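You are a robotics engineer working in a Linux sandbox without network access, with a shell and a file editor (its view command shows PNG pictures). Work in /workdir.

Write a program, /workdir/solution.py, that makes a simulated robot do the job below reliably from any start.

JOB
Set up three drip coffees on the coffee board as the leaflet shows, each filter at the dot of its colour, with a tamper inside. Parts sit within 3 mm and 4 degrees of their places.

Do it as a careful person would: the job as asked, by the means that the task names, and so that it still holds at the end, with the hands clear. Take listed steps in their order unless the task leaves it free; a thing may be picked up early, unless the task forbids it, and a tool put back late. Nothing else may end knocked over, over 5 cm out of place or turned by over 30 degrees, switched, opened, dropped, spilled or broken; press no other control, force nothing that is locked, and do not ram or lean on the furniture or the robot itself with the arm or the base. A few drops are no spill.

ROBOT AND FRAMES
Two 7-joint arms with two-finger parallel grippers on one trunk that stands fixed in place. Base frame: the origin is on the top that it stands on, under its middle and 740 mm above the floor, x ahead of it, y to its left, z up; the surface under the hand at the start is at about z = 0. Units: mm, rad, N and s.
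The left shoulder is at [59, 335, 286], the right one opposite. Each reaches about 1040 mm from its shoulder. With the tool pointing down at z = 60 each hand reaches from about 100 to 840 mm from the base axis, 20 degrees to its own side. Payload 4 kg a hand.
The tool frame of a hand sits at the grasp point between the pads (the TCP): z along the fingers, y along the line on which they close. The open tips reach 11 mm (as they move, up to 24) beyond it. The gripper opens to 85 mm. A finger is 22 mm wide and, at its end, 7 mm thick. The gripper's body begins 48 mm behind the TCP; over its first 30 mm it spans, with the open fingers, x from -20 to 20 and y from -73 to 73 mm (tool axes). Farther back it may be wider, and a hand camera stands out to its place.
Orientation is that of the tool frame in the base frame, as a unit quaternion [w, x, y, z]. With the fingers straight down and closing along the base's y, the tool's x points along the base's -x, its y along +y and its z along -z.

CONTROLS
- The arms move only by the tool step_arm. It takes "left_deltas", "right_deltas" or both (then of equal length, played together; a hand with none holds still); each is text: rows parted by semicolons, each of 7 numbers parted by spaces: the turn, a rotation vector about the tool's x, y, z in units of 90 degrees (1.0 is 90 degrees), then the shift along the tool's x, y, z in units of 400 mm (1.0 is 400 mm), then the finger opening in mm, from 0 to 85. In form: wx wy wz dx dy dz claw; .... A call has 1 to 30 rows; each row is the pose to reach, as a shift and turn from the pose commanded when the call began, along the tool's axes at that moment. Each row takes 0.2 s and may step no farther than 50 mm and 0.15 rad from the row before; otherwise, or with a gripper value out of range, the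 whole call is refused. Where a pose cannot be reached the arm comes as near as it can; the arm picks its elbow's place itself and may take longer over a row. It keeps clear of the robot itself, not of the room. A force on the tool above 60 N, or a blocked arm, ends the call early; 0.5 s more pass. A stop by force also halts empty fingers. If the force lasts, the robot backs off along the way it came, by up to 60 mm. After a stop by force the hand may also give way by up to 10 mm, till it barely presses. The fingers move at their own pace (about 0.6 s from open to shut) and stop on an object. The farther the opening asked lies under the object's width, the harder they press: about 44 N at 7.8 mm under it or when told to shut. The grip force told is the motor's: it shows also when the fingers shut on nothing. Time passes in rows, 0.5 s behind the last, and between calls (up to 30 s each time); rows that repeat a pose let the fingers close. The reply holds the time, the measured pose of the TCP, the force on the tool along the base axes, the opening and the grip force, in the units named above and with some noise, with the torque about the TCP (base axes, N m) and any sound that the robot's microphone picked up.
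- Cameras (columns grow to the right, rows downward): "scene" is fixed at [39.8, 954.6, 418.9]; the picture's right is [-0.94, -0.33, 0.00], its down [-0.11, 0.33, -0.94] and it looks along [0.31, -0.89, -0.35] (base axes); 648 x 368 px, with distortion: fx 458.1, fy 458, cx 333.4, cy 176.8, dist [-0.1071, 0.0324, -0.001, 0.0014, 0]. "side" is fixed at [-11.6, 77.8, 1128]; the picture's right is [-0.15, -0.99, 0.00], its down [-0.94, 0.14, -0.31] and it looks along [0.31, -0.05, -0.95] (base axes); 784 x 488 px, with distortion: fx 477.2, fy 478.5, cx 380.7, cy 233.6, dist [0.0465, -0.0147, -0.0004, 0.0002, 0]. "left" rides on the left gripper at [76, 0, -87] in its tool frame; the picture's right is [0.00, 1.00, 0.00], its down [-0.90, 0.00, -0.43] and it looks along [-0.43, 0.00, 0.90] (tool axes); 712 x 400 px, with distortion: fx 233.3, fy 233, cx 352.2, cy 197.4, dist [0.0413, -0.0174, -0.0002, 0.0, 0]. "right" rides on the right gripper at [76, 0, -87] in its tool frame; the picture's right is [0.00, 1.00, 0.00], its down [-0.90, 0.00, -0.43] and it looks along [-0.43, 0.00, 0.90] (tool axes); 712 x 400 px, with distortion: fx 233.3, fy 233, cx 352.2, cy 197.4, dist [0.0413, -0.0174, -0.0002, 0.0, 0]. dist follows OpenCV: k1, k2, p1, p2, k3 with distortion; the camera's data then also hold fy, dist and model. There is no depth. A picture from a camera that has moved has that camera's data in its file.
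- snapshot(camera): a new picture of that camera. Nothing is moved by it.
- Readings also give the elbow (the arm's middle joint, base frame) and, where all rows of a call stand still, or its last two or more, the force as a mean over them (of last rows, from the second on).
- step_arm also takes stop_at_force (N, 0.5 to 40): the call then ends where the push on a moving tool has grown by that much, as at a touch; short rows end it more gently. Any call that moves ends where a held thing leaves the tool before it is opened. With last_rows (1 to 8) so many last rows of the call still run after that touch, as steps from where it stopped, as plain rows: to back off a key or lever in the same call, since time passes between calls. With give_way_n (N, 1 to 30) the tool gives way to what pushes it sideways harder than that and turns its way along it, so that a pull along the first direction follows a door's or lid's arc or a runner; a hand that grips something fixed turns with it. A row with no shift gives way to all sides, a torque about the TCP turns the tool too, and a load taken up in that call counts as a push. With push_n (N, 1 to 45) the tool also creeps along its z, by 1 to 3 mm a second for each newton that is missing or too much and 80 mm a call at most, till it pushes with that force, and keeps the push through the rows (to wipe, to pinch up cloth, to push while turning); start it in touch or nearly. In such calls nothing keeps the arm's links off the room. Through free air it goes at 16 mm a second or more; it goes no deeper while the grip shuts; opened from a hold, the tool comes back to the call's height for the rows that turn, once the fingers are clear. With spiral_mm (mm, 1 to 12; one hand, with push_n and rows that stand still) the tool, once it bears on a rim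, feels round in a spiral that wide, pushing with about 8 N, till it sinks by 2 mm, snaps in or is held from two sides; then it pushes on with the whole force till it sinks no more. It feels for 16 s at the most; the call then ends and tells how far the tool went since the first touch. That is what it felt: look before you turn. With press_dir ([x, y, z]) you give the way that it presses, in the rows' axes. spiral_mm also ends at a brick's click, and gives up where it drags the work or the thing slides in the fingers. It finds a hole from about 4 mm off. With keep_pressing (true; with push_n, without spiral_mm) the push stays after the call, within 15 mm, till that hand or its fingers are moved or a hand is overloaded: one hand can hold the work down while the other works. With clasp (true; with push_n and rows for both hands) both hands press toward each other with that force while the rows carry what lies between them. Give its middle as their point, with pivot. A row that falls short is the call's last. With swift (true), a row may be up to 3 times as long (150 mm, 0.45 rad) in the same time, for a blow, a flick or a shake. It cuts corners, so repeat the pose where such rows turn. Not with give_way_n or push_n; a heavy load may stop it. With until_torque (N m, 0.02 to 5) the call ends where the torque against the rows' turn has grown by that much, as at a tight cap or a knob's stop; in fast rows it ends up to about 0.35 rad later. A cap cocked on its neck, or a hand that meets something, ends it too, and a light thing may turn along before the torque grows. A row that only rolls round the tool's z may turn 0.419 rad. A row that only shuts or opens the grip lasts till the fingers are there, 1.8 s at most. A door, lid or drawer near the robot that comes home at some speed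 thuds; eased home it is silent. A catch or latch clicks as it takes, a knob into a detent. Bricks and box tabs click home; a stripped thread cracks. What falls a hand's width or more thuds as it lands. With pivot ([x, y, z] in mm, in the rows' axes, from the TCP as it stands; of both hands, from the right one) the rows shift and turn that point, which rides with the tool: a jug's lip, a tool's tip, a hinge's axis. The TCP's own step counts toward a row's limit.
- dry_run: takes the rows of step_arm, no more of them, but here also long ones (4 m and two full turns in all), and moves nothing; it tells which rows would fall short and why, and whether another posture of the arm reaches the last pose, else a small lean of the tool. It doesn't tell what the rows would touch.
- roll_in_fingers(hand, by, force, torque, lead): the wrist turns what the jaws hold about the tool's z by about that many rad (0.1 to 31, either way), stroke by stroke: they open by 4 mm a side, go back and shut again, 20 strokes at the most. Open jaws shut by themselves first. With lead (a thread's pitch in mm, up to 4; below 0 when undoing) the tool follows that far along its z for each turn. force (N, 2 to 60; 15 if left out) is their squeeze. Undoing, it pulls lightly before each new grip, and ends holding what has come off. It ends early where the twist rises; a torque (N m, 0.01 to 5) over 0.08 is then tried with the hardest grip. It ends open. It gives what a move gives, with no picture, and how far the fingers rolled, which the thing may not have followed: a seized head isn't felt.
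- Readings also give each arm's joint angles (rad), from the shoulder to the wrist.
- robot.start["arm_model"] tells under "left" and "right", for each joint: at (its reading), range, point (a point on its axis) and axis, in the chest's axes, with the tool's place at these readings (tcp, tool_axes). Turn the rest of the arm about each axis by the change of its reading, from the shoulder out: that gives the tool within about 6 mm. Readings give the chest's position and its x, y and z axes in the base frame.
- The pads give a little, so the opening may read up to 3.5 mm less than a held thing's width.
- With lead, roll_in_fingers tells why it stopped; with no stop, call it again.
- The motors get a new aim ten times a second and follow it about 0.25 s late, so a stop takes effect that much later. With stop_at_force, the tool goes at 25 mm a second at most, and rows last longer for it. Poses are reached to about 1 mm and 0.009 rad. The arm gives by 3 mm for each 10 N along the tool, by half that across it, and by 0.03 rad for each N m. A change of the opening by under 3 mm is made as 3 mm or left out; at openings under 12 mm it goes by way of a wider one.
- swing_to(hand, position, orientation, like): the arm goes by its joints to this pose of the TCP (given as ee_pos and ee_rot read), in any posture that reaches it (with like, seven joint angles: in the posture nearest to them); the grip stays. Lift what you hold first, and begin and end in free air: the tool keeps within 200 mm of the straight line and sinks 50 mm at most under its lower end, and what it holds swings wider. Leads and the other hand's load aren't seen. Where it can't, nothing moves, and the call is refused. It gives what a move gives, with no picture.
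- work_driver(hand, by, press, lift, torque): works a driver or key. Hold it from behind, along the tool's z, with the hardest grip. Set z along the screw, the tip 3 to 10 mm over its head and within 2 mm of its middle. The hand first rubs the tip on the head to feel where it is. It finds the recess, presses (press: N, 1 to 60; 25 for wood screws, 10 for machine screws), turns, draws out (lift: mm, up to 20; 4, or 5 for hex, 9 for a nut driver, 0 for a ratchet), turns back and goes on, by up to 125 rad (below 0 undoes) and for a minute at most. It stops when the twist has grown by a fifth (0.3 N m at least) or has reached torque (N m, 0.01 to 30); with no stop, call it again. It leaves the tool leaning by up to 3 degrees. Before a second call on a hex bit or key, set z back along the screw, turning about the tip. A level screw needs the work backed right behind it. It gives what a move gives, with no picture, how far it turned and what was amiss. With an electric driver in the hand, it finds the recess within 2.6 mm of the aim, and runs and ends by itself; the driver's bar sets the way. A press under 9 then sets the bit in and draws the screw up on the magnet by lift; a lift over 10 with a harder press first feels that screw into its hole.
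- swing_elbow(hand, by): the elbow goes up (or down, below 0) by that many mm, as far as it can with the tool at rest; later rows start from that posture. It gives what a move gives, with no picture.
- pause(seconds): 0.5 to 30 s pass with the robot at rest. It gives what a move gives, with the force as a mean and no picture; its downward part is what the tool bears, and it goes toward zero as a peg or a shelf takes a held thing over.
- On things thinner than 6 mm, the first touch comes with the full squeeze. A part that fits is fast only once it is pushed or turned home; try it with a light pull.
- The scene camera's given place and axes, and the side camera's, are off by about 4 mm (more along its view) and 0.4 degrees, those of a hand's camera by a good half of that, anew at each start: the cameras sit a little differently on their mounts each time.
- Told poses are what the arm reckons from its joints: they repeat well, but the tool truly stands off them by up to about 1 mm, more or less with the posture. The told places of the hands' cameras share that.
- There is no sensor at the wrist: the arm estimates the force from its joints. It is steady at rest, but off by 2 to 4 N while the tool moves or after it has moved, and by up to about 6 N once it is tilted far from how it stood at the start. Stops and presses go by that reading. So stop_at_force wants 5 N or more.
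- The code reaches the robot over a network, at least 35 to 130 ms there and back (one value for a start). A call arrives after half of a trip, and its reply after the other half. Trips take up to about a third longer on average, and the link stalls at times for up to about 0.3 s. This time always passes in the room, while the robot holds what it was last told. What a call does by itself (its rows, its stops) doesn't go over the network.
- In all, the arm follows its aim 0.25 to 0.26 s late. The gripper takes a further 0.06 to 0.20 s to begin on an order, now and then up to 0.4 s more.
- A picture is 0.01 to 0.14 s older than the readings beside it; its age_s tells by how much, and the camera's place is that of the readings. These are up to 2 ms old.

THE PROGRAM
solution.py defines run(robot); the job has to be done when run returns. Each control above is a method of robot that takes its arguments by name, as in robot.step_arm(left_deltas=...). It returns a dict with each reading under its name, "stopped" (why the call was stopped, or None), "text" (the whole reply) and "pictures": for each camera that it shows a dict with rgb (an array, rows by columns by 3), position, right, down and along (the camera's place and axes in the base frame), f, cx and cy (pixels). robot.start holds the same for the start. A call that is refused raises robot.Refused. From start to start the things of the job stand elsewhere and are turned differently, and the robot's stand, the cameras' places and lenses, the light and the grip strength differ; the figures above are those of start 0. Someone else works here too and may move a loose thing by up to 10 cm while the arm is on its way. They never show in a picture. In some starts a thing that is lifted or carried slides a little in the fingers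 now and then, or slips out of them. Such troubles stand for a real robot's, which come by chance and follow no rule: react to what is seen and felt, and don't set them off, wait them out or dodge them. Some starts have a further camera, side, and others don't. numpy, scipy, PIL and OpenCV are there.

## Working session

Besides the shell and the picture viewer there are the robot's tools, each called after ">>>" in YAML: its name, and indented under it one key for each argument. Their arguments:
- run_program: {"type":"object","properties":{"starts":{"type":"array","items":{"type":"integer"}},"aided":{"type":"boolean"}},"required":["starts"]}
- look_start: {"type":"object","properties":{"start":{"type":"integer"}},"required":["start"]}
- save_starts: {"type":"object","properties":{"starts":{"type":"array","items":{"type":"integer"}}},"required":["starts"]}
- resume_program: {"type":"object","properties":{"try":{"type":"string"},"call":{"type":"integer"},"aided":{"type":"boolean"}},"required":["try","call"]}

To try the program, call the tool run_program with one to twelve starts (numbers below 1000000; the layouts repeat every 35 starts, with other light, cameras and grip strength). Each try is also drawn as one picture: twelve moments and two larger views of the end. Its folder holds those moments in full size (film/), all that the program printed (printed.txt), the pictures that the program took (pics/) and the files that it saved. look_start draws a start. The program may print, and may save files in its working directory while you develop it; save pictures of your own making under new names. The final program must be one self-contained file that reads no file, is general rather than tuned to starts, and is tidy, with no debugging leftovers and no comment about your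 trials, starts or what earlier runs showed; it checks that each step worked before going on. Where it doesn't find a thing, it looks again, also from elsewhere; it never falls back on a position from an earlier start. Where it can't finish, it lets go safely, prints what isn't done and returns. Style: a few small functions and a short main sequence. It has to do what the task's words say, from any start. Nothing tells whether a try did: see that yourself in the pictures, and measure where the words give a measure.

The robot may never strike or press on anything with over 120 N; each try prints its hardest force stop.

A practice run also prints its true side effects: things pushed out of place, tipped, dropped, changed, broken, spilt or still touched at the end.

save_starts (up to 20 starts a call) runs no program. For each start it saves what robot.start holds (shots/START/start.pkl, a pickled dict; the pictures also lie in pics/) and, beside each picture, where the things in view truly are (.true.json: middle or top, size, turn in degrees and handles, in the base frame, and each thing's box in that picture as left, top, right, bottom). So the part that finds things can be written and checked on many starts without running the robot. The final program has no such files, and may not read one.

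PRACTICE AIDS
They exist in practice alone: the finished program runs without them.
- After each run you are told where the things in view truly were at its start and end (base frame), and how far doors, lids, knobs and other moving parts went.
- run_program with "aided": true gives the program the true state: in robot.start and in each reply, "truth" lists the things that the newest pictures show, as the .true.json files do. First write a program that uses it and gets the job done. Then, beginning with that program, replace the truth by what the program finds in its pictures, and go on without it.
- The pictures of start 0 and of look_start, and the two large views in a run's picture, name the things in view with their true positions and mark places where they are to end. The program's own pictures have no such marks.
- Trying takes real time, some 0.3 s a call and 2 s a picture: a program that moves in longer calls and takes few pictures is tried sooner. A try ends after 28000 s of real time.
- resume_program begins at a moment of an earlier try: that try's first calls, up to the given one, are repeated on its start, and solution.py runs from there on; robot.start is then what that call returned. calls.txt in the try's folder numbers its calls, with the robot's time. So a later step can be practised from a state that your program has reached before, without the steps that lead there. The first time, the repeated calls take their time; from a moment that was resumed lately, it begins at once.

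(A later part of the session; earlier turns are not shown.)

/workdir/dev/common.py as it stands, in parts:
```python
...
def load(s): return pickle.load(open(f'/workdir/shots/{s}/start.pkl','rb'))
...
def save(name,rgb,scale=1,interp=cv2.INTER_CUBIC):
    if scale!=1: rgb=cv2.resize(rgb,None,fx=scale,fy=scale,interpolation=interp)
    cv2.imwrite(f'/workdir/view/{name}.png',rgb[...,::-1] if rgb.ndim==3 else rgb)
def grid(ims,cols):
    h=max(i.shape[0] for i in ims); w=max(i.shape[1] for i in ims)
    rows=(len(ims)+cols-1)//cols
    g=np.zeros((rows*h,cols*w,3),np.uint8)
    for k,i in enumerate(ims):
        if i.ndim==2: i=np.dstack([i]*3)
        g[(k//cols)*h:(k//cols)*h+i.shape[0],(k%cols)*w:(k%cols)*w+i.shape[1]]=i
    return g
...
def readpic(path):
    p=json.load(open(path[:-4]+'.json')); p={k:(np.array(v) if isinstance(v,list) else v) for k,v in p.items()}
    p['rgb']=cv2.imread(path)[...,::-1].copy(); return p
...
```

```bash
cd /workdir; ls; ls dev dev/src runs; wc dev/src/*; cat dev/src/10_head.py dev/src/40_arm.py
```

```text
dev
pics
runs
shots
solution.py
start0
view
dev:
common.py
motion0.py
src

dev/src:
05_dev.py
10_head.py
40_arm.py
50_room.py
60_aided.py

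runs:
002_start1
004_start0
005_start0
006_start1
007_start1
008_start13
008_start14
008_start2
008_start4
008_start6
   19   137  1130 dev/src/05_dev.py
   76   343  2353 dev/src/10_head.py
  157   879  7305 dev/src/40_arm.py
   83   472  3620 dev/src/50_room.py
  244  1382 12808 dev/src/60_aided.py
  579  3213 27216 total
"""Sets up three drip coffees on the coffee board, in the order of the leaflet.

Lengths are in mm and angles in rad, in the base frame unless said otherwise.
A part's place is its foot: the middle of its underside.
"""
from dataclasses import dataclass, field, replace

import cv2
import numpy as np
from scipy.optimize import least_squares
from scipy.spatial.distance import cdist
from scipy.spatial.transform import Rotation


@dataclass(frozen=True)
class Kind:
    radius: float
    height: float
    seat: float = 0      # height of its foot in the finished stack
    width: float = 0     # its width where it is gripped
    grip: float = 0      # height of that spot over its foot
    tips: float = 0      # how far down the finger tips may go
    opening: float = 0   # finger opening on the way to it
    plunge: float = 0    # how deep it goes into the part below
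    max_tilt: float = 0  # greatest lean of the hand when it is set in


KINDS = {
    'glass': Kind(29, 82, 16, 57, 76, 56, 80, 8, 0.65),
    'plate': Kind(39, 16, 92, 77.5, 13, 3, 85, 6, 0.65),
    'cup': Kind(28, 60, 96, 56, 50, 36, 78, 12, 0.65),
    'tamper': Kind(24.5, 35, 118, 13, 30, 23, 36, 38, 0.3),
    'lid': Kind(30, 28, 150, 15, 23, 15, 38, 6, 0.65),
    'tin': Kind(43, 100),
}
STEPS = ('glass', 'plate', 'cup', 'tamper', 'lid')
COLOURS = ('red', 'blue', 'gold')
COLOURED = ('plate', 'cup', 'lid')

BOARD_SIZE = np.array([120.0, 336.0, 24.0])
RECESS_PITCH, RECESS_X, DOT_X, DOT_RADIUS = 108.0, 6.0, -43.0, 9.0
LEAFLET_WIDTH, LEAFLET_LENGTH, LEAFLET_DEPTH, LEAFLET_LEAN = 420.0, 305.0, 193.0, np.radians(30)

UP = np.array([0.0, 0.0, 1.0])
DOWN = np.diag([-1.0, 1.0, -1.0])
CAMERA_OUT = 76.0


@dataclass(eq=False)
class Part:
    kind: str
    colour: str | None
    foot: np.ndarray
    axis: np.ndarray = field(default_factory=UP.copy)

    def __str__(self):
        return f'{self.colour or ""} {self.kind}'.strip()


class Trouble(Exception):
    """A step did not work; the message says why."""


def turn(axis, angle):
    return Rotation.from_rotvec(np.multiply.outer(angle, axis)).as_matrix()


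def apart(a, b):
    return float(np.hypot(a[0] - b[0], a[1] - b[1]))


def circle(radius, z=0.0, count=48):
    a = np.linspace(0, 2 * np.pi, count, endpoint=False)
    return np.stack([radius * np.cos(a), radius * np.sin(a), np.full(count, float(z))], 1)


# ---------------------------------------------------------------- arms

@dataclass(frozen=True)
class Pose:
    """A tool pose: pointing down, leant by tilt about the line of closing, turned by yaw."""
    at: np.ndarray
    yaw: float
    tilt: float = 0.0

    @property
    def axes(self):
        return turn(UP, self.yaw) @ turn([0, 1, 0], self.tilt) @ DOWN

    @property
    def ahead(self):
        """The level direction from the hand's camera to its fingers."""
        return np.array([np.cos(self.yaw), np.sin(self.yaw), 0.0])

    def moved(self, shift):
        return replace(self, at=self.at + shift)

    def raised(self, z):
        """This pose, lifted to z if it is lower."""
        return self.moved(UP * max(z - self.at[2], 0))


def tip_reach(width):
    """How far the finger tips stand beyond the TCP at this opening."""
    return np.sqrt(57.15 ** 2 - (width / 2 - 5.6) ** 2) - 32.65


class Arm:
    def __init__(self, robot, hand):
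        self.robot, self.hand = robot, hand
        self.side = 1 if hand == 'left' else -1
        model = robot.start['arm_model'][hand]
        joints = np.array(model['point'] + [model['tcp']]) + robot.start['chest position']
        self.shoulder = np.append(joints[0, :2], joints[1, 2])
        self.lengths = np.linalg.norm(np.diff(joints[[1, 3, 5, 7]], axis=0), axis=1)
        self.limits = np.array(model['range'])
        self.claw = 85.0
        self.mount_error = np.zeros(6)
        self.read(robot.start)

    def read(self, reply, aim=None):
        """Takes in a reply and keeps track of the commanded pose, from which rows count."""
        self.at = np.array(reply[self.hand + '_ee_pos'])
        self.axes = Rotation.from_quat(reply[self.hand + '_ee_rot'], scalar_first=True).as_matrix()
        self.width = reply[self.hand + '_width']
        self.joints = np.array(reply[self.hand + '_joint angles'])
        self.elbow = np.array(reply[self.hand + '_elbow'])
        self.aim_at, self.aim_axes = self.at, self.axes
        if aim is None or reply['stopped']:
            return False
        lag = Rotation.from_matrix(self.axes @ aim.axes.T).as_rotvec()
        if np.linalg.norm(self.at - aim.at) > 4 or np.linalg.norm(lag) > 0.03:
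            return False
        self.aim_at = aim.at + 0.3 * (self.at - aim.at)
        self.aim_axes = Rotation.from_rotvec(0.3 * lag).as_matrix() @ aim.axes
        return True

    @property
    def pose(self):
        axes = self.aim_axes
        yaw = np.arctan2(-axes[0, 1], axes[1, 1])
        return Pose(self.aim_at, yaw, np.arctan2(axes[2, 0], -axes[2, 2]))

    def polar(self, pose):
        """Radius, bearing, height, twist and tilt about the shoulder, alike for both arms."""
        x, y = pose.at[:2] - self.shoulder[:2]
        bearing = np.arctan2(self.side * y, x)
        twist = (self.side * pose.yaw - bearing + 0.3) % (2 * np.pi) - 0.3
        return np.array([np.hypot(x, y), bearing, pose.at[2], twist, pose.tilt])

    def from_polar(self, radius, bearing, z, twist=0.35, tilt=0.0):
        x, y = self.shoulder[:2] + radius * np.array([np.cos(bearing), self.side * np.sin(bearing)])
        return Pose(np.array([x, y, z]), self.side * (bearing + twist), tilt)

    def posture(self, pose):
        """Joint angles with the elbow up, or None if the pose is out of easy reach."""
        upper, fore, hand = self.lengths
        mirror = np.diag([1, self.side, 1])
        axes = mirror @ pose.axes @ mirror
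        x, y, z = mirror @ (pose.at - self.shoulder) - hand * axes[:, 2]
        span, bearing = np.linalg.norm([x, y, z]), np.arctan2(y, x)
        if not upper - fore < span < upper + fore - 12:
            return None
        elbow = np.pi - np.arccos((upper ** 2 + fore ** 2 - span ** 2) / (2 * upper * fore))
        lean = np.arctan2(np.hypot(x, y), z) - np.arccos((upper ** 2 + span ** 2 - fore ** 2) / (2 * upper * span))
        wrist = (turn(UP, bearing) @ turn([0, 1, 0], lean + elbow)).T @ axes
        joints = np.array([-bearing, lean, 0, elbow, np.arctan2(wrist[1, 2], wrist[0, 2]),
                           np.arccos(np.clip(wrist[2, 2], -1, 1)), np.arctan2(-wrist[2, 1], wrist[2, 0])])
        inside = (joints > self.limits[:, 0] + 0.06) & (joints < self.limits[:, 1] - 0.06)
        return joints if inside.all() and abs(joints[4]) < 1.2 else None

    def line(self, a, b, step=40.0):
        """Poses along the straight way from a to b."""
        spin = (b.yaw - a.yaw + np.pi) % (2 * np.pi) - np.pi
        count = int(max(np.linalg.norm(b.at - a.at) / step, np.hypot(spin, b.tilt - a.tilt) / 0.12)) + 1
        return [Pose(a.at + k * (b.at - a.at), a.yaw + k * spin, a.tilt + k * (b.tilt - a.tilt))
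                for k in np.arange(1, count + 1) / count]

    def arc(self, a, b):
        """Poses along the way round the shoulder from a to b."""
        a, b = self.polar(a), self.polar(b)
        d = b - a
        length = np.linalg.norm([d[0], max(a[0], b[0]) * d[1], d[2]])
        count = int(max(length / 40, np.hypot(d[1] + d[3], d[4]) / 0.12)) + 1
        return [self.from_polar(*(a + k * d)) for k in np.arange(1, count + 1) / count]

    def follow(self, poses, **options):
        """Moves through the poses; tells whether the last one was reached."""
        for first in range(0, len(poses), 30):
            rows = []
            for pose in poses[first:first + 30]:
                spin = Rotation.from_matrix(self.aim_axes.T @ pose.axes).as_rotvec() / (np.pi / 2)
                shift = self.aim_axes.T @ (pose.at - self.aim_at) / 400
                rows.append(' '.join(f'{v:.6f}' for v in (*spin, *shift, self.claw)))
            reply = self.robot.step_arm(**{self.hand + '_deltas': ';'.join(rows)}, **options)
            self.stopped = reply['stopped']
            reached = self.read(reply, pose)
            note('move', self, pose, reply, reached)  # DEV
            if not reached:
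                return False
        return True

    def go(self, pose, step=40.0, **options):
        return self.follow(self.line(self.pose, pose, step), **options)

    def fingers(self, opening):
        self.claw = float(np.clip(opening, 0, 85))
        self.follow([self.pose])

    def swing(self, pose):
        """Goes to the pose by the joints, which also puts the elbow up again."""
        joints = self.posture(pose)
        if joints is None:
            return False
        quaternion = Rotation.from_matrix(pose.axes).as_quat(scalar_first=True)
        try:
            reply = self.robot.swing_to(hand=self.hand, position=pose.at.tolist(),
                                        orientation=quaternion.tolist(), like=joints.tolist())
        except self.robot.Refused as error:
            note('refused', str(error))  # DEV
            return False
        self.stopped = reply['stopped']
        note('swing', self, pose, reply, None)  # DEV
        return self.read(reply, pose)

    def body(self):
        """The arm as balls (x, y, z, radius)."""
        wrist = self.at - self.lengths[2] * self.axes[:, 2]
        chain = [self.shoulder * [1, 1, 0], self.shoulder, self.elbow, wrist, self.at - 60 * self.axes[:, 2]]
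        return np.vstack([np.c_[np.linspace(a, b, 14), np.full(14, radius)]
                          for a, b, radius in zip(chain, chain[1:], (52, 62, 55, 80))])
```

```bash
cd /workdir; cat dev/src/50_room.py dev/src/60_aided.py dev/src/05_dev.py dev/common.py
```

```text
# ---------------------------------------------------------------- keeping clear

MAST_BALLS = np.c_[np.linspace([0, 0, 100], [-150, 0, 800], 30), np.full(30, 26)]
MAST_BOXES = [(np.array([0, 0, 92]), np.eye(3), np.array([77, 29, 17])),
              (np.array([0, 0, 40]), np.eye(3), np.array([44, 44, 40]))]


def hand_balls(width):
    """The hand with its wrist and cameras as balls (x, y, z, radius), in the tool frame."""
    tip, pad = tip_reach(width), width / 2
    finger = [(x, pad + 6, tip - back, 7) for x in (-5, 5) for back in (7, 18, 29)]
    finger += [(0, pad + 14, tip - 46, 20), (0, (pad + 72) / 2, (tip - 124) / 2, 17), (0, 53, -78, 18),
               (0, 16, -80, 32), (62, 28, -157, 22)]
    middle = [(86, 0, -100, 24), (58, 0, -115, 14), (62, 0, -157, 22), (-42, 0, -100, 26)]
    middle += [(0, 0, -back, 43) for back in range(120, 340, 35)]
    return np.vstack([finger, np.multiply(finger, [1, -1, 1, 1]), middle])


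def load_balls(held):
    """The outline of a held part as balls, in the tool frame."""
    kind = KINDS[held.kind]
    top = kind.height if kind.width > 20 else 8
    rims = np.vstack([circle(kind.radius - 3, z, 12) for z in (3, top / 2, top - 3)])
    return np.c_[held.foot + rims @ axes_along(held.axis).T, np.full(len(rims), 3)]


def axes_along(axis):
    """A frame whose z is the axis."""
    return Rotation.align_vectors([axis], [UP])[0].as_matrix()


def outside(gaps):
    """Signed distance to a convex solid, given the gaps to its faces on the last axis."""
    return np.linalg.norm(np.maximum(gaps, 0), axis=-1) + np.minimum(gaps.max(-1), 0)


class Obstacles:
    def __init__(self, parts, boxes, balls):
        self.posts = np.array([(*p.foot[:2], KINDS[p.kind].radius, p.foot[2] + KINDS[p.kind].height)
                               for p in parts]).reshape(-1, 4)
        self.boxes = MAST_BOXES + boxes
        self.balls = np.vstack([MAST_BALLS, balls])

    def clearance(self, poses, shape):
        """The least gap between the shape, at any of the poses, and the obstacles."""
        points = np.vstack([pose.at + shape[:, :3] @ pose.axes.T for pose in poses])
        around = np.linalg.norm(points[:, None, :2] - self.posts[:, :2], axis=2) - self.posts[:, 2]
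        gaps = [outside(np.dstack([around, points[:, 2:] - self.posts[:, 3]])).min(1, initial=np.inf),
                (cdist(points, self.balls[:, :3]) - self.balls[:, 3]).min(1)]
        gaps += [outside(np.abs((points - middle) @ axes) - half) for middle, axes, half in self.boxes]
        return float((np.min(gaps, 0) - np.tile(shape[:, 3], len(poses))).min())


@dataclass
class Board:
    middle: np.ndarray
    yaw: float
    order: tuple

    def point(self, colour, x, z):
        y = (1 - self.order.index(colour)) * RECESS_PITCH
        return np.append(self.middle, 0) + turn(UP, self.yaw) @ [x, y, z]

    def dot(self, colour):
        return self.point(colour, DOT_X, BOARD_SIZE[2])

    def seat(self, colour, kind):
        return self.point(colour, RECESS_X, KINDS[kind].seat)

    def box(self):
        return np.append(self.middle, BOARD_SIZE[2] / 2), turn(UP, self.yaw), BOARD_SIZE / 2


def leaflet_boxes(front, yaw):
    """The leaflet, given the middle of its lower edge, and the wall that it may stand against."""
    level = turn(UP, yaw)
    leant = level @ turn([0, 1, 0], LEAFLET_LEAN)
    half = np.array([LEAFLET_DEPTH, LEAFLET_WIDTH + 10, LEAFLET_LENGTH]) / 2
    back = front[0] + LEAFLET_DEPTH + 10
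    return [(front + leant @ (half * [1, 0, 1]), leant, half),
            (np.array([back + 100, 0, 0]), np.eye(3), np.array([100, 2000, 2000]))]


NAMES = {'small coffee glass': 'glass', 'drip plate': 'plate', 'filter cup': 'cup', 'coffee tamper': 'tamper', 'filter lid': 'lid'}
def true_parts(truth):
    out = []
    for t in truth:
        for n, k in NAMES.items():
            if t['name'].endswith(n):
                c = t['name'].split()[0]
                p = Part(k, c if c in COLOURS else None, np.array(t['centre']) - UP * KINDS[k].height / 2); p.tilt = t['tilt']
                if abs(p.foot[2]) < 1: p.foot[2] = 0
                out.append(p)
        if t['name'].startswith('coffee tin'):
            out.append(Part('tin', None, np.array(t['centre']) * [1, 1, 0]))
    return out

TILTS = np.radians([0, -12, 12, -24, 24, -34, 34])
TWISTS = np.radians(np.arange(15, 345, 15))

def grip_pose(part, yaw, tilt):
    kind = KINDS[part.kind]
    overlap = (kind.grip - kind.tips - 9 * abs(np.sin(tilt))) / np.cos(tilt)
    pose = Pose(part.foot + kind.grip * part.axis, yaw, tilt)
    return pose.moved(pose.axes[:, 2] * (overlap - tip_reach(kind.width)))

def in_tool(part, at, axes):
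    return replace(part, foot=axes.T @ (part.foot - at), axis=axes.T @ part.axis)

def setting_pose(held, foot, yaw):
    pose = Pose(foot, yaw, np.arctan2(held.axis[0], -held.axis[2]))
    return pose.moved(-pose.axes @ held.foot)

def backed(pose, rise):
    return pose.moved(pose.axes[:, 2] * rise / pose.axes[2, 2])

class Job:
    def __init__(self, robot):
        self.robot = robot
        self.arms = [Arm(robot, 'left'), Arm(robot, 'right')]
        self.loose, self.placed, self.fixtures, self.board = [], [], [], None
        self.held = None

    def look(self, arm, tag, **info):
        r = self.robot.snapshot(camera=arm.hand)
        note('pic', tag, arm, r, info)
        return r['truth']

    def obstacles(self, arm, skip=(), board=True):
        other = self.arms[arm.hand == 'left']
        balls = np.vstack([other.body(), arm.body()[:14]])
        boxes = self.fixtures + ([self.board.box()] if self.board and board else [])
        return Obstacles([p for p in self.loose + self.placed if p not in skip], boxes, balls)

    def free_height(self):
        return max([p.foot[2] + KINDS[p.kind].height for p in self.loose + self.placed] + [24]) + 18

    def travel(self, arm, goal):
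        shape = hand_balls(arm.width)
        hang = 25
        if self.held:
            shape = np.vstack([shape, load_balls(self.held)]); hang = -(arm.axes @ self.held.foot)[2]
        obstacles = self.obstacles(arm)
        start = arm.pose
        ways = []
        for height in np.arange(self.free_height() + hang, 360, 30):
            way = arm.arc(start.raised(height), goal.raised(height))
            ways.append((min(obstacles.clearance(way, shape), 14), -height, way))
            if ways[-1][0] >= 14: break
        c, height, way = max(ways, key=lambda w: w[:2])
        if c < 14: note('tight way', c, height)
        way = arm.line(start, start.raised(-height)) + way + arm.line(way[-1], goal)
        if not arm.follow(way):
            raise Trouble('travel')

    def park(self, arm):
        goal = arm.from_polar(330, 1.25, 320)
        if np.linalg.norm(goal.at - arm.at) > 10:
            self.travel(arm, goal)

    def cost(self, arm, poses, gap):
        if gap < 2 or any(arm.posture(p) is None for p in poses): return np.inf
        return 10 * np.exp(-gap / 6) + 0.15 * abs(arm.polar(poses[0])[3] - 0.5)

    def pick_options(self, arm, part, tilt):
        kind = KINDS[part.kind]
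        obstacles = self.obstacles(arm, [part]); bearing = arm.polar(Pose(part.foot, 0))[1]
        without_board = self.obstacles(arm, [part], board=False)
        for twist in TWISTS:
            pose = grip_pose(part, arm.side * (bearing + twist), tilt)
            way = [backed(pose, rise) for rise in (0, 25, 50, 75, self.free_height())]
            if any(arm.posture(p) is None for p in (way[0], way[-1])): continue
            gap = min(obstacles.clearance(way, hand_balls(kind.opening)),
                      without_board.clearance(way[1:], load_balls(in_tool(part, pose.at, pose.axes))) + 10)
            yield self.cost(arm, way[:1], gap), pose

    def set_options(self, arm, held, foot):
        obstacles = self.obstacles(arm, [p for p in self.placed + self.loose if apart(p.foot, foot) < 15]); bearing = arm.polar(Pose(foot, 0))[1]
        for twist in TWISTS:
            pose = setting_pose(held, foot, arm.side * (bearing + twist))
            above = pose.moved(UP * (self.free_height() - foot[2]))
            way = [pose, above, self.view_pose(above, foot)]
            if any(arm.posture(p) is None for p in way): continue
            yield self.cost(arm, way[:1], obstacles.clearance(way, hand_balls(min(KINDS[held.kind].width + 12, 85)))), pose

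    def view_pose(self, pose, spot):
        camera = pose.at + pose.axes @ [CAMERA_OUT, 0, -87]
        return pose.moved((spot - camera) * [1, 1, 0])

    def plan(self, part, foot, max_tilt):
        best = (np.inf, None, None)
        for tilt in TILTS:
            for arm in self.arms:
                base = 3 * abs(tilt) + apart(arm.shoulder, part.foot) / 500
                if abs(tilt) > max_tilt or base > best[0]: continue
                cost, pose = min(self.pick_options(arm, part, tilt), key=lambda o: o[0], default=(np.inf, None))
                if base + cost < best[0]:
                    cost += min((c for c, _ in self.set_options(arm, in_tool(part, pose.at, pose.axes), foot)), default=np.inf)
                    if base + cost < best[0]: best = (base + cost, arm, pose)
        return best

    def nearest(self, truth, part, at=None):
        at = part.foot if at is None else at
        return min((p for p in true_parts(truth) if p.kind == part.kind and p.colour == part.colour), key=lambda p: np.linalg.norm(p.foot - at))

    def pick(self, part, foot, max_tilt):
        kind = KINDS[part.kind]
        for _ in range(4):
            cost, arm, pose = self.plan(part, foot, max_tilt)
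            if arm is None: return None
            note('pick', str(part), part.foot, arm.hand, arm.polar(pose), cost)
            self.park(self.arms[arm.hand == 'left'])
            arm.claw = kind.opening
            above = backed(pose, self.free_height() + 25 - pose.at[2])
            self.travel(arm, above)
            seen = self.nearest(self.look(arm, 'far', kind=part.kind, colour=part.colour), part)
            if apart(seen.foot, part.foot) < 5:
                arm.go(backed(pose, kind.height - kind.tips + 12))
                seen = self.nearest(self.look(arm, 'near', kind=part.kind, colour=part.colour), part)
            moved = apart(seen.foot, part.foot); part.foot = seen.foot
            if moved < 5: break
            note('moved', moved, arm.at)
        pose = grip_pose(part, pose.yaw, pose.tilt)
        arm.go(backed(pose, kind.height - kind.tips + 5))
        arm.go(pose, stop_at_force=10)
        arm.fingers(kind.width - 10)
        note('gripped', arm.width)
        self.loose.remove(part)
        self.held = in_tool(part, arm.at, arm.axes)
        if not arm.go(backed(pose, self.free_height() - part.foot[2])): raise Trouble('lift')
        return arm

    def update_held(self, arm, truth):
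        want = arm.at + arm.axes @ self.held.foot
        seen = self.nearest(truth, self.held, want)
        d = arm.axes.T @ (seen.foot - want)
        if np.linalg.norm(d) > 1.8 or seen.tilt > 1:
            note('SLID', d, seen.tilt)
            self.held.foot = self.held.foot + d

    def put(self, arm, foot, colour):
        kind = KINDS[self.held.kind]
        cost, pose = min(self.set_options(arm, self.held, foot), key=lambda o: o[0])
        note('put', foot, arm.polar(pose), cost)
        above = pose.moved(UP * (self.free_height() - foot[2]))
        self.travel(arm, self.view_pose(above, foot))
        self.update_held(arm, self.look(arm, 'view', kind=self.held.kind, colour=self.held.colour, spot=colour, foot=foot.tolist()))
        pose = setting_pose(self.held, foot, pose.yaw)
        above = pose.moved(UP * (self.free_height() - foot[2]))
        hover = pose.moved(UP * (kind.plunge + 8))
        if not arm.follow(arm.line(arm.pose, above) + arm.line(above, hover)): raise Trouble('hover')
        self.update_held(arm, self.look(arm, 'hover', kind=self.held.kind, colour=self.held.colour, spot=colour, foot=foot.tolist()))
        pose = setting_pose(self.held, foot, pose.yaw)
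        arm.go(pose.moved(UP * (kind.plunge + 3)))
        arm.go(pose.moved(UP * -3), stop_at_force=7)
        note('seated at', str(self.held), arm.at + arm.axes @ self.held.foot - foot)
        part = replace(self.held, foot=foot, axis=UP); self.held = None
        arm.fingers(kind.width + (10 if kind.width > 20 else 7))
        arm.go(arm.pose.moved(UP * 55))
        seen = self.nearest(self.look(arm, 'check', kind=part.kind, colour=part.colour, spot=colour, foot=foot.tolist()), part)
        note('RESULT', str(part), seen.foot - foot, seen.tilt)
        return part

    def free_spot(self, part):
        obstacles = self.obstacles(self.arms[0], [part])
        spots = [np.array([x, y, 0.0]) for x in range(180, 520, 20) for y in range(-200, 201, 20)]
        ball = np.array([[0, 0, 0, 0.]])
        return max(spots, key=lambda s: obstacles.clearance([Pose(s + UP * 12, 0)], ball))

    def survey(self):
        truth = []
        for arm in self.arms[::-1]:
            arm.swing(arm.from_polar(330, 1.25, 320))
        for arm in self.arms:
            for r, b in [(260, 75), (470, 40), (260, 25), (470, 5), (470, -30), (260, -25), (260, -70)]:
                arm.follow(arm.arc(arm.pose, arm.from_polar(r, np.radians(b), 320)))
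                truth = self.look(arm, 'survey') + truth
            known = {t['name']: t for t in truth}
            b = known['coffee board']
            self.board = Board(np.array(b['centre'][:2]), np.radians(b['yaw'] + 90), COLOURS)
            mid = self.board.dot('blue')
            bearing = arm.polar(Pose(mid, 0))[1]
            if arm.hand == 'left':
                for dy in (-20, 20):
                    arm.follow(arm.arc(arm.pose, Pose(mid * [1, 1, 0] + [120, dy, 330], 0, -0.4)))
                    truth = self.look(arm, 'leaflet') + truth
            for yaw, z, back in [(0, 290, 40), (0, 150, 30), (np.pi / 2, 200, 0), (np.pi, 150, 30), (np.pi, 290, 40)]:
                pose = Pose(mid * [1, 1, 0] + UP * z, arm.side * yaw)
                arm.follow(arm.arc(arm.pose, pose.moved(pose.ahead * back)))
                truth = self.look(arm, 'calib') + truth
            arm.follow(arm.arc(arm.pose, arm.from_polar(330, 1.25, 320)))
        for p in true_parts(truth):
            if all(apart(p.foot, q.foot) > 20 for q in self.loose) and (p.kind == 'tin' or sum(q.kind == p.kind and q.colour == p.colour for q in self.loose) < (1 if p.colour else 3)): self.loose.append(p)
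        leaf = [t for t in truth if t['name'] == 'leaflet']
        note('leaflet', leaf[:1], 'board', b['centre'], b['yaw'], len(self.loose), sorted({t['name'] for t in truth}))
        c, yaw = (np.array(leaf[0]['centre']), np.radians(leaf[0]['yaw'] + 90)) if leaf else (np.array(b['centre']) + [310, 0, 0], 0)
        self.fixtures = leaflet_boxes(c * [1, 1, 0] - turn(UP, yaw)[:, 0] * 96, yaw)

def run(robot):
    np.set_printoptions(suppress=True, linewidth=200)
    job = Job(robot); t0 = _time.time()
    job.survey()
    for kind in STEPS:
        for colour in COLOURS:
            foot = job.board.seat(colour, kind)
            part = min((p for p in job.loose if p.kind == kind and p.colour in (None, colour)), key=lambda p: apart(p.foot, foot))
            for attempt in range(4):
                try:
                    arm = job.pick(part, foot, KINDS[kind].max_tilt)
                    if arm is None:
                        spot = job.free_spot(part)
                        arm = job.pick(part, spot, 1)
                        part = job.put(arm, spot, None); job.loose.append(part)
                        continue
                    job.placed.append(job.put(arm, foot, colour))
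                    break
                except Trouble as e:
                    arm = min(job.arms, key=lambda a: a.at[2])
                    note('TROUBLE', str(e), arm.at, arm.width)
                    job.look(arm, 'trouble')
                    arm.fingers(85); job.held = None
                    arm.go(arm.pose.raised(250))
                    part = job.nearest(job.look(arm, 'trouble'), part, arm.at * [1, 1, 0]); note('lies', part.foot, part.tilt)
                    job.loose = [p for p in job.loose if apart(p.foot, part.foot) > 10] + [part]
                    if part.tilt > 5 or part.foot[2] > 30: break
    for arm in job.arms: job.park(arm)
    print('wall', _time.time() - t0, 'cpu', _time.process_time()); print('.' * 1500)
import json as _json, time as _time
_LOG = []
def note(what, *a):
    import numpy as np
    if what in ('move', 'swing'):
        arm, pose, reply, reached = a
        err = np.round(arm.at - pose.at, 1)
        extra = [l for l in reply['text'].split('\n') if 'short' in l or 'sound' in l or 'heard' in l]
        if 'as much as was asked' in (reply['stopped'] or '') and not extra: print(f"  touch t{reply['t']} err {err}")
        elif reply['stopped'] or extra or reached is False:
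            print(f"  t{reply['t']} {what} {arm.hand} {np.round(pose.at, 1)} yaw {pose.yaw:.2f} tilt {pose.tilt:.2f} err {err} w {arm.width} F {reply[arm.hand + '_force']} q {arm.joints} {reply['stopped']} {extra}")
    elif what == 'pic':
        tag, arm, reply, info = a
        _LOG.append(dict(tag=tag, hand=arm.hand, at=arm.at.tolist(), axes=arm.axes.tolist(), width=arm.width, truth=reply.get('truth'), info=info, pos=list(map(float, reply['pictures'][arm.hand]['position']))))
        _json.dump(_LOG, open('piclog.json', 'w'))
    else:
        print(what, *[np.round(v, 2) if isinstance(v, (np.ndarray, float)) else v for v in a])


import pickle, json, glob, os, numpy as np, cv2
def load(s): return pickle.load(open(f'/workdir/shots/{s}/start.pkl','rb'))
def truth(s):
    out={}
    for f in glob.glob(f'/workdir/shots/{s}/pics/*.true.json'):
        for t in json.load(open(f))['things']:
            out[(t['name'],tuple(t['centre']))]=t
    return list(out.values())
def save(name,rgb,scale=1,interp=cv2.INTER_CUBIC):
    if scale!=1: rgb=cv2.resize(rgb,None,fx=scale,fy=scale,interpolation=interp)
    cv2.imwrite(f'/workdir/view/{name}.png',rgb[...,::-1] if rgb.ndim==3 else rgb)
def grid(ims,cols):
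    h=max(i.shape[0] for i in ims); w=max(i.shape[1] for i in ims)
    rows=(len(ims)+cols-1)//cols
    g=np.zeros((rows*h,cols*w,3),np.uint8)
    for k,i in enumerate(ims):
        if i.ndim==2: i=np.dstack([i]*3)
        g[(k//cols)*h:(k//cols)*h+i.shape[0],(k%cols)*w:(k%cols)*w+i.shape[1]]=i
    return g
from scipy.spatial.transform import Rotation as Rot
def qmat(q): return Rot.from_quat([q[1], q[2], q[3], q[0]]).as_matrix()
def readpic(path):
    p=json.load(open(path[:-4]+'.json')); p={k:(np.array(v) if isinstance(v,list) else v) for k,v in p.items()}
    p['rgb']=cv2.imread(path)[...,::-1].copy(); return p
def proj(p,X):
    R=np.array([p['right'],p['down'],p['along']]); c=(X-p['position'])@R.T
    x,y=c[...,0]/c[...,2],c[...,1]/c[...,2]; k1,k2,p1,p2,k3=p['dist']; r2=x*x+y*y; g=1+k1*r2+k2*r2*r2+k3*r2**3
    return np.stack([p['f']*(x*g+2*p1*x*y+p2*(r2+2*x*x))+p['cx'],p['fy']*(y*g+p1*(r2+2*y*y)+2*p2*x*y)+p['cy']],-1)
def rect(p,x0,x1,y0,y1,z,s):
    X,Y=np.meshgrid(np.arange(x1,x0,-s),np.arange(y1,y0,-s),indexing='ij')
    uv=proj(p,np.dstack([X,Y,np.full(X.shape,z)])).astype(np.float32)
    return cv2.remap(p['rgb'],uv[...,0],uv[...,1],cv2.INTER_CUBIC)
def ray(p,uv):
    K=np.array([[p['f'],0,p['cx']],[0,p['fy'],p['cy']],[0,0,1]])
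    n=cv2.undistortPointsIter(np.array(uv,float).reshape(-1,1,2),K,np.array(p['dist'],float),None,None,(3,30,1e-9)).reshape(-1,2)
    d=np.c_[n,np.ones(len(n))]@np.array([p['right'],p['down'],p['along']]); return d/np.linalg.norm(d,axis=1,keepdims=True)
def tri(obs):
    A=np.zeros((3,3));b=np.zeros(3)
    for p,uv in obs:
        d=ray(p,uv)[0];M=np.eye(3)-np.outer(d,d);A+=M;b+=M@p['position']
    return np.linalg.solve(A,b)
```

```bash
cd /workdir; for d in runs/007_start1 runs/008_*; do echo $d $(ls $d/pics/*.png | wc -l); done; ls runs/007_start1/pics | head -20; python3 -c "
import json
L=json.load(open('runs/007_start1/piclog.json'))
print(len(L)); print([ (i,l['tag'],l['hand'][0]) for i,l in enumerate(L)][:50]); print(json.dumps(L[0]['truth'][0])); print(L[0].keys())
"; cat runs/007_start1/pics/$(ls runs/007_start1/pics | grep json | sed -n 12p) | head -50
```

```text
runs/007_start1 106
runs/008_start13 128
runs/008_start14 129
runs/008_start2 112
runs/008_start4 116
runs/008_start6 116
000_left.json
000_left.png
000_right.json
000_right.png
000_scene.json
000_scene.png
000_side.json
000_side.png
005_left.json
005_left.png
007_left.json
007_left.png
010_left.json
010_left.png
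012_left.json
012_left.png
015_left.json
015_left.png
017_left.json
017_left.png
102
[(0, 'survey', 'l'), (1, 'survey', 'l'), (2, 'survey', 'l'), (3, 'survey', 'l'), (4, 'survey', 'l'), (5, 'survey', 'l'), (6, 'survey', 'l'), (7, 'leaflet', 'l'), (8, 'leaflet', 'l'), (9, 'calib', 'l'), (10, 'calib', 'l'), (11, 'calib', 'l'), (12, 'calib', 'l'), (13, 'calib', 'l'), (14, 'survey', 'r'), (15, 'survey', 'r'), (16, 'survey', 'r'), (17, 'survey', 'r'), (18, 'survey', 'r'), (19, 'survey', 'r'), (20, 'survey', 'r'), (21, 'calib', 'r'), (22, 'calib', 'r'), (23, 'calib', 'r'), (24, 'calib', 'r'), (25, 'calib', 'r'), (26, 'far', 'l'), (27, 'far', 'l'), (28, 'near', 'l'), (29, 'view', 'l'), (30, 'hover', 'l'), (31, 'check', 'l'), (32, 'far', 'l'), (33, 'near', 'l'), (34, 'view', 'l'), (35, 'hover', 'l'), (36, 'check', 'l'), (37, 'far', 'l'), (38, 'near', 'l'), (39, 'view', 'l'), (40, 'hover', 'l'), (41, 'check', 'l'), (42, 'far', 'l'), (43, 'near', 'l'), (44, 'view', 'l'), (45, 'hover', 'l'), (46, 'check', 'l'), (47, 'far', 'l'), (48, 'near', 'l'), (49, 'view', 'l')]
{"name": "small coffee glass", "centre": [460.0, 402.0, 41.0], "size": [58.0, 58.0, 82.0], "yaw": -88.0, "tilt": 0, "foot_top_z": [0.0, 82.0]}
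dict_keys(['tag', 'hand', 'at', 'axes', 'width', 'truth', 'info', 'pos'])
{"position": [310.6, 178.7, 381.1], "right": [-0.001, 1.0, 0.0007], "down": [0.6647, 0.0002, 0.7471], "along": [0.7471, 0.0011, -0.6647], "f": 233.3, "cx": 352.2, "cy": 197.4, "fy": 233.0, "dist": [0.0413, -0.0174, -0.0002, 0.0, 0], "model": "radial", "age_s": 0.025}
```

View /workdir/start0/pics/000_side.png

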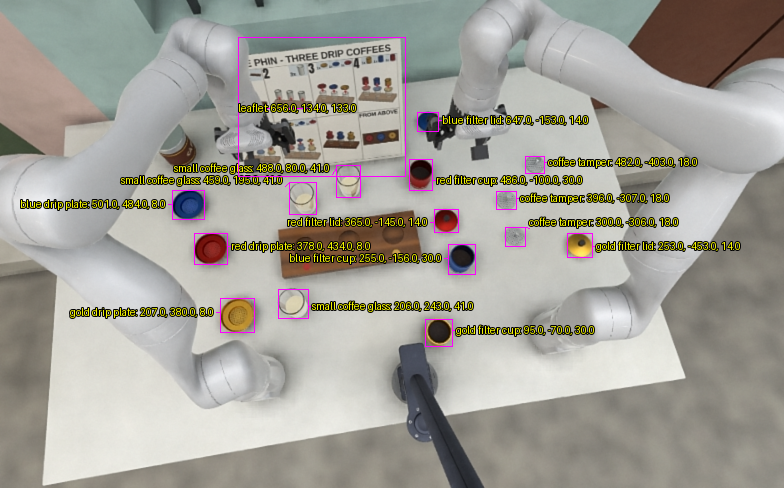

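```bash
cd /workdir/dev; cat >> common.py <<'EOF'
def runset(run):
    """entries of a run's piclog with their picture paths"""
    L=json.load(open(f'/workdir/runs/{run}/piclog.json'))
    files=sorted((f for f in glob.glob(f'/workdir/runs/{run}/pics/*.png') if not os.path.basename(f).startswith('000_') and f.endswith(('_left.png','_right.png'))),key=lambda f:int(os.path.basename(f).split('_')[0]))
    assert len(files)==len(L),(run,len(files),len(L))
    for l,f in zip(L,files): l['file']=f; l['run']=run
    return L
RUNS=['007_start1','008_start2','008_start4','008_start6','008_start13','008_start14']
EOF
python3 -c "
from common import *
ims=[]
for r in RUNS:
    L=runset(r); ims.append(readpic(L[1]['file'])['rgb'])
save('a',grid(ims,2))
ims=[]
for r in RUNS:
    L=runset(r); ims.append(readpic(L[16]['file'])['rgb'])
save('b',grid(ims,2))
"
```

```text
(no output)
```

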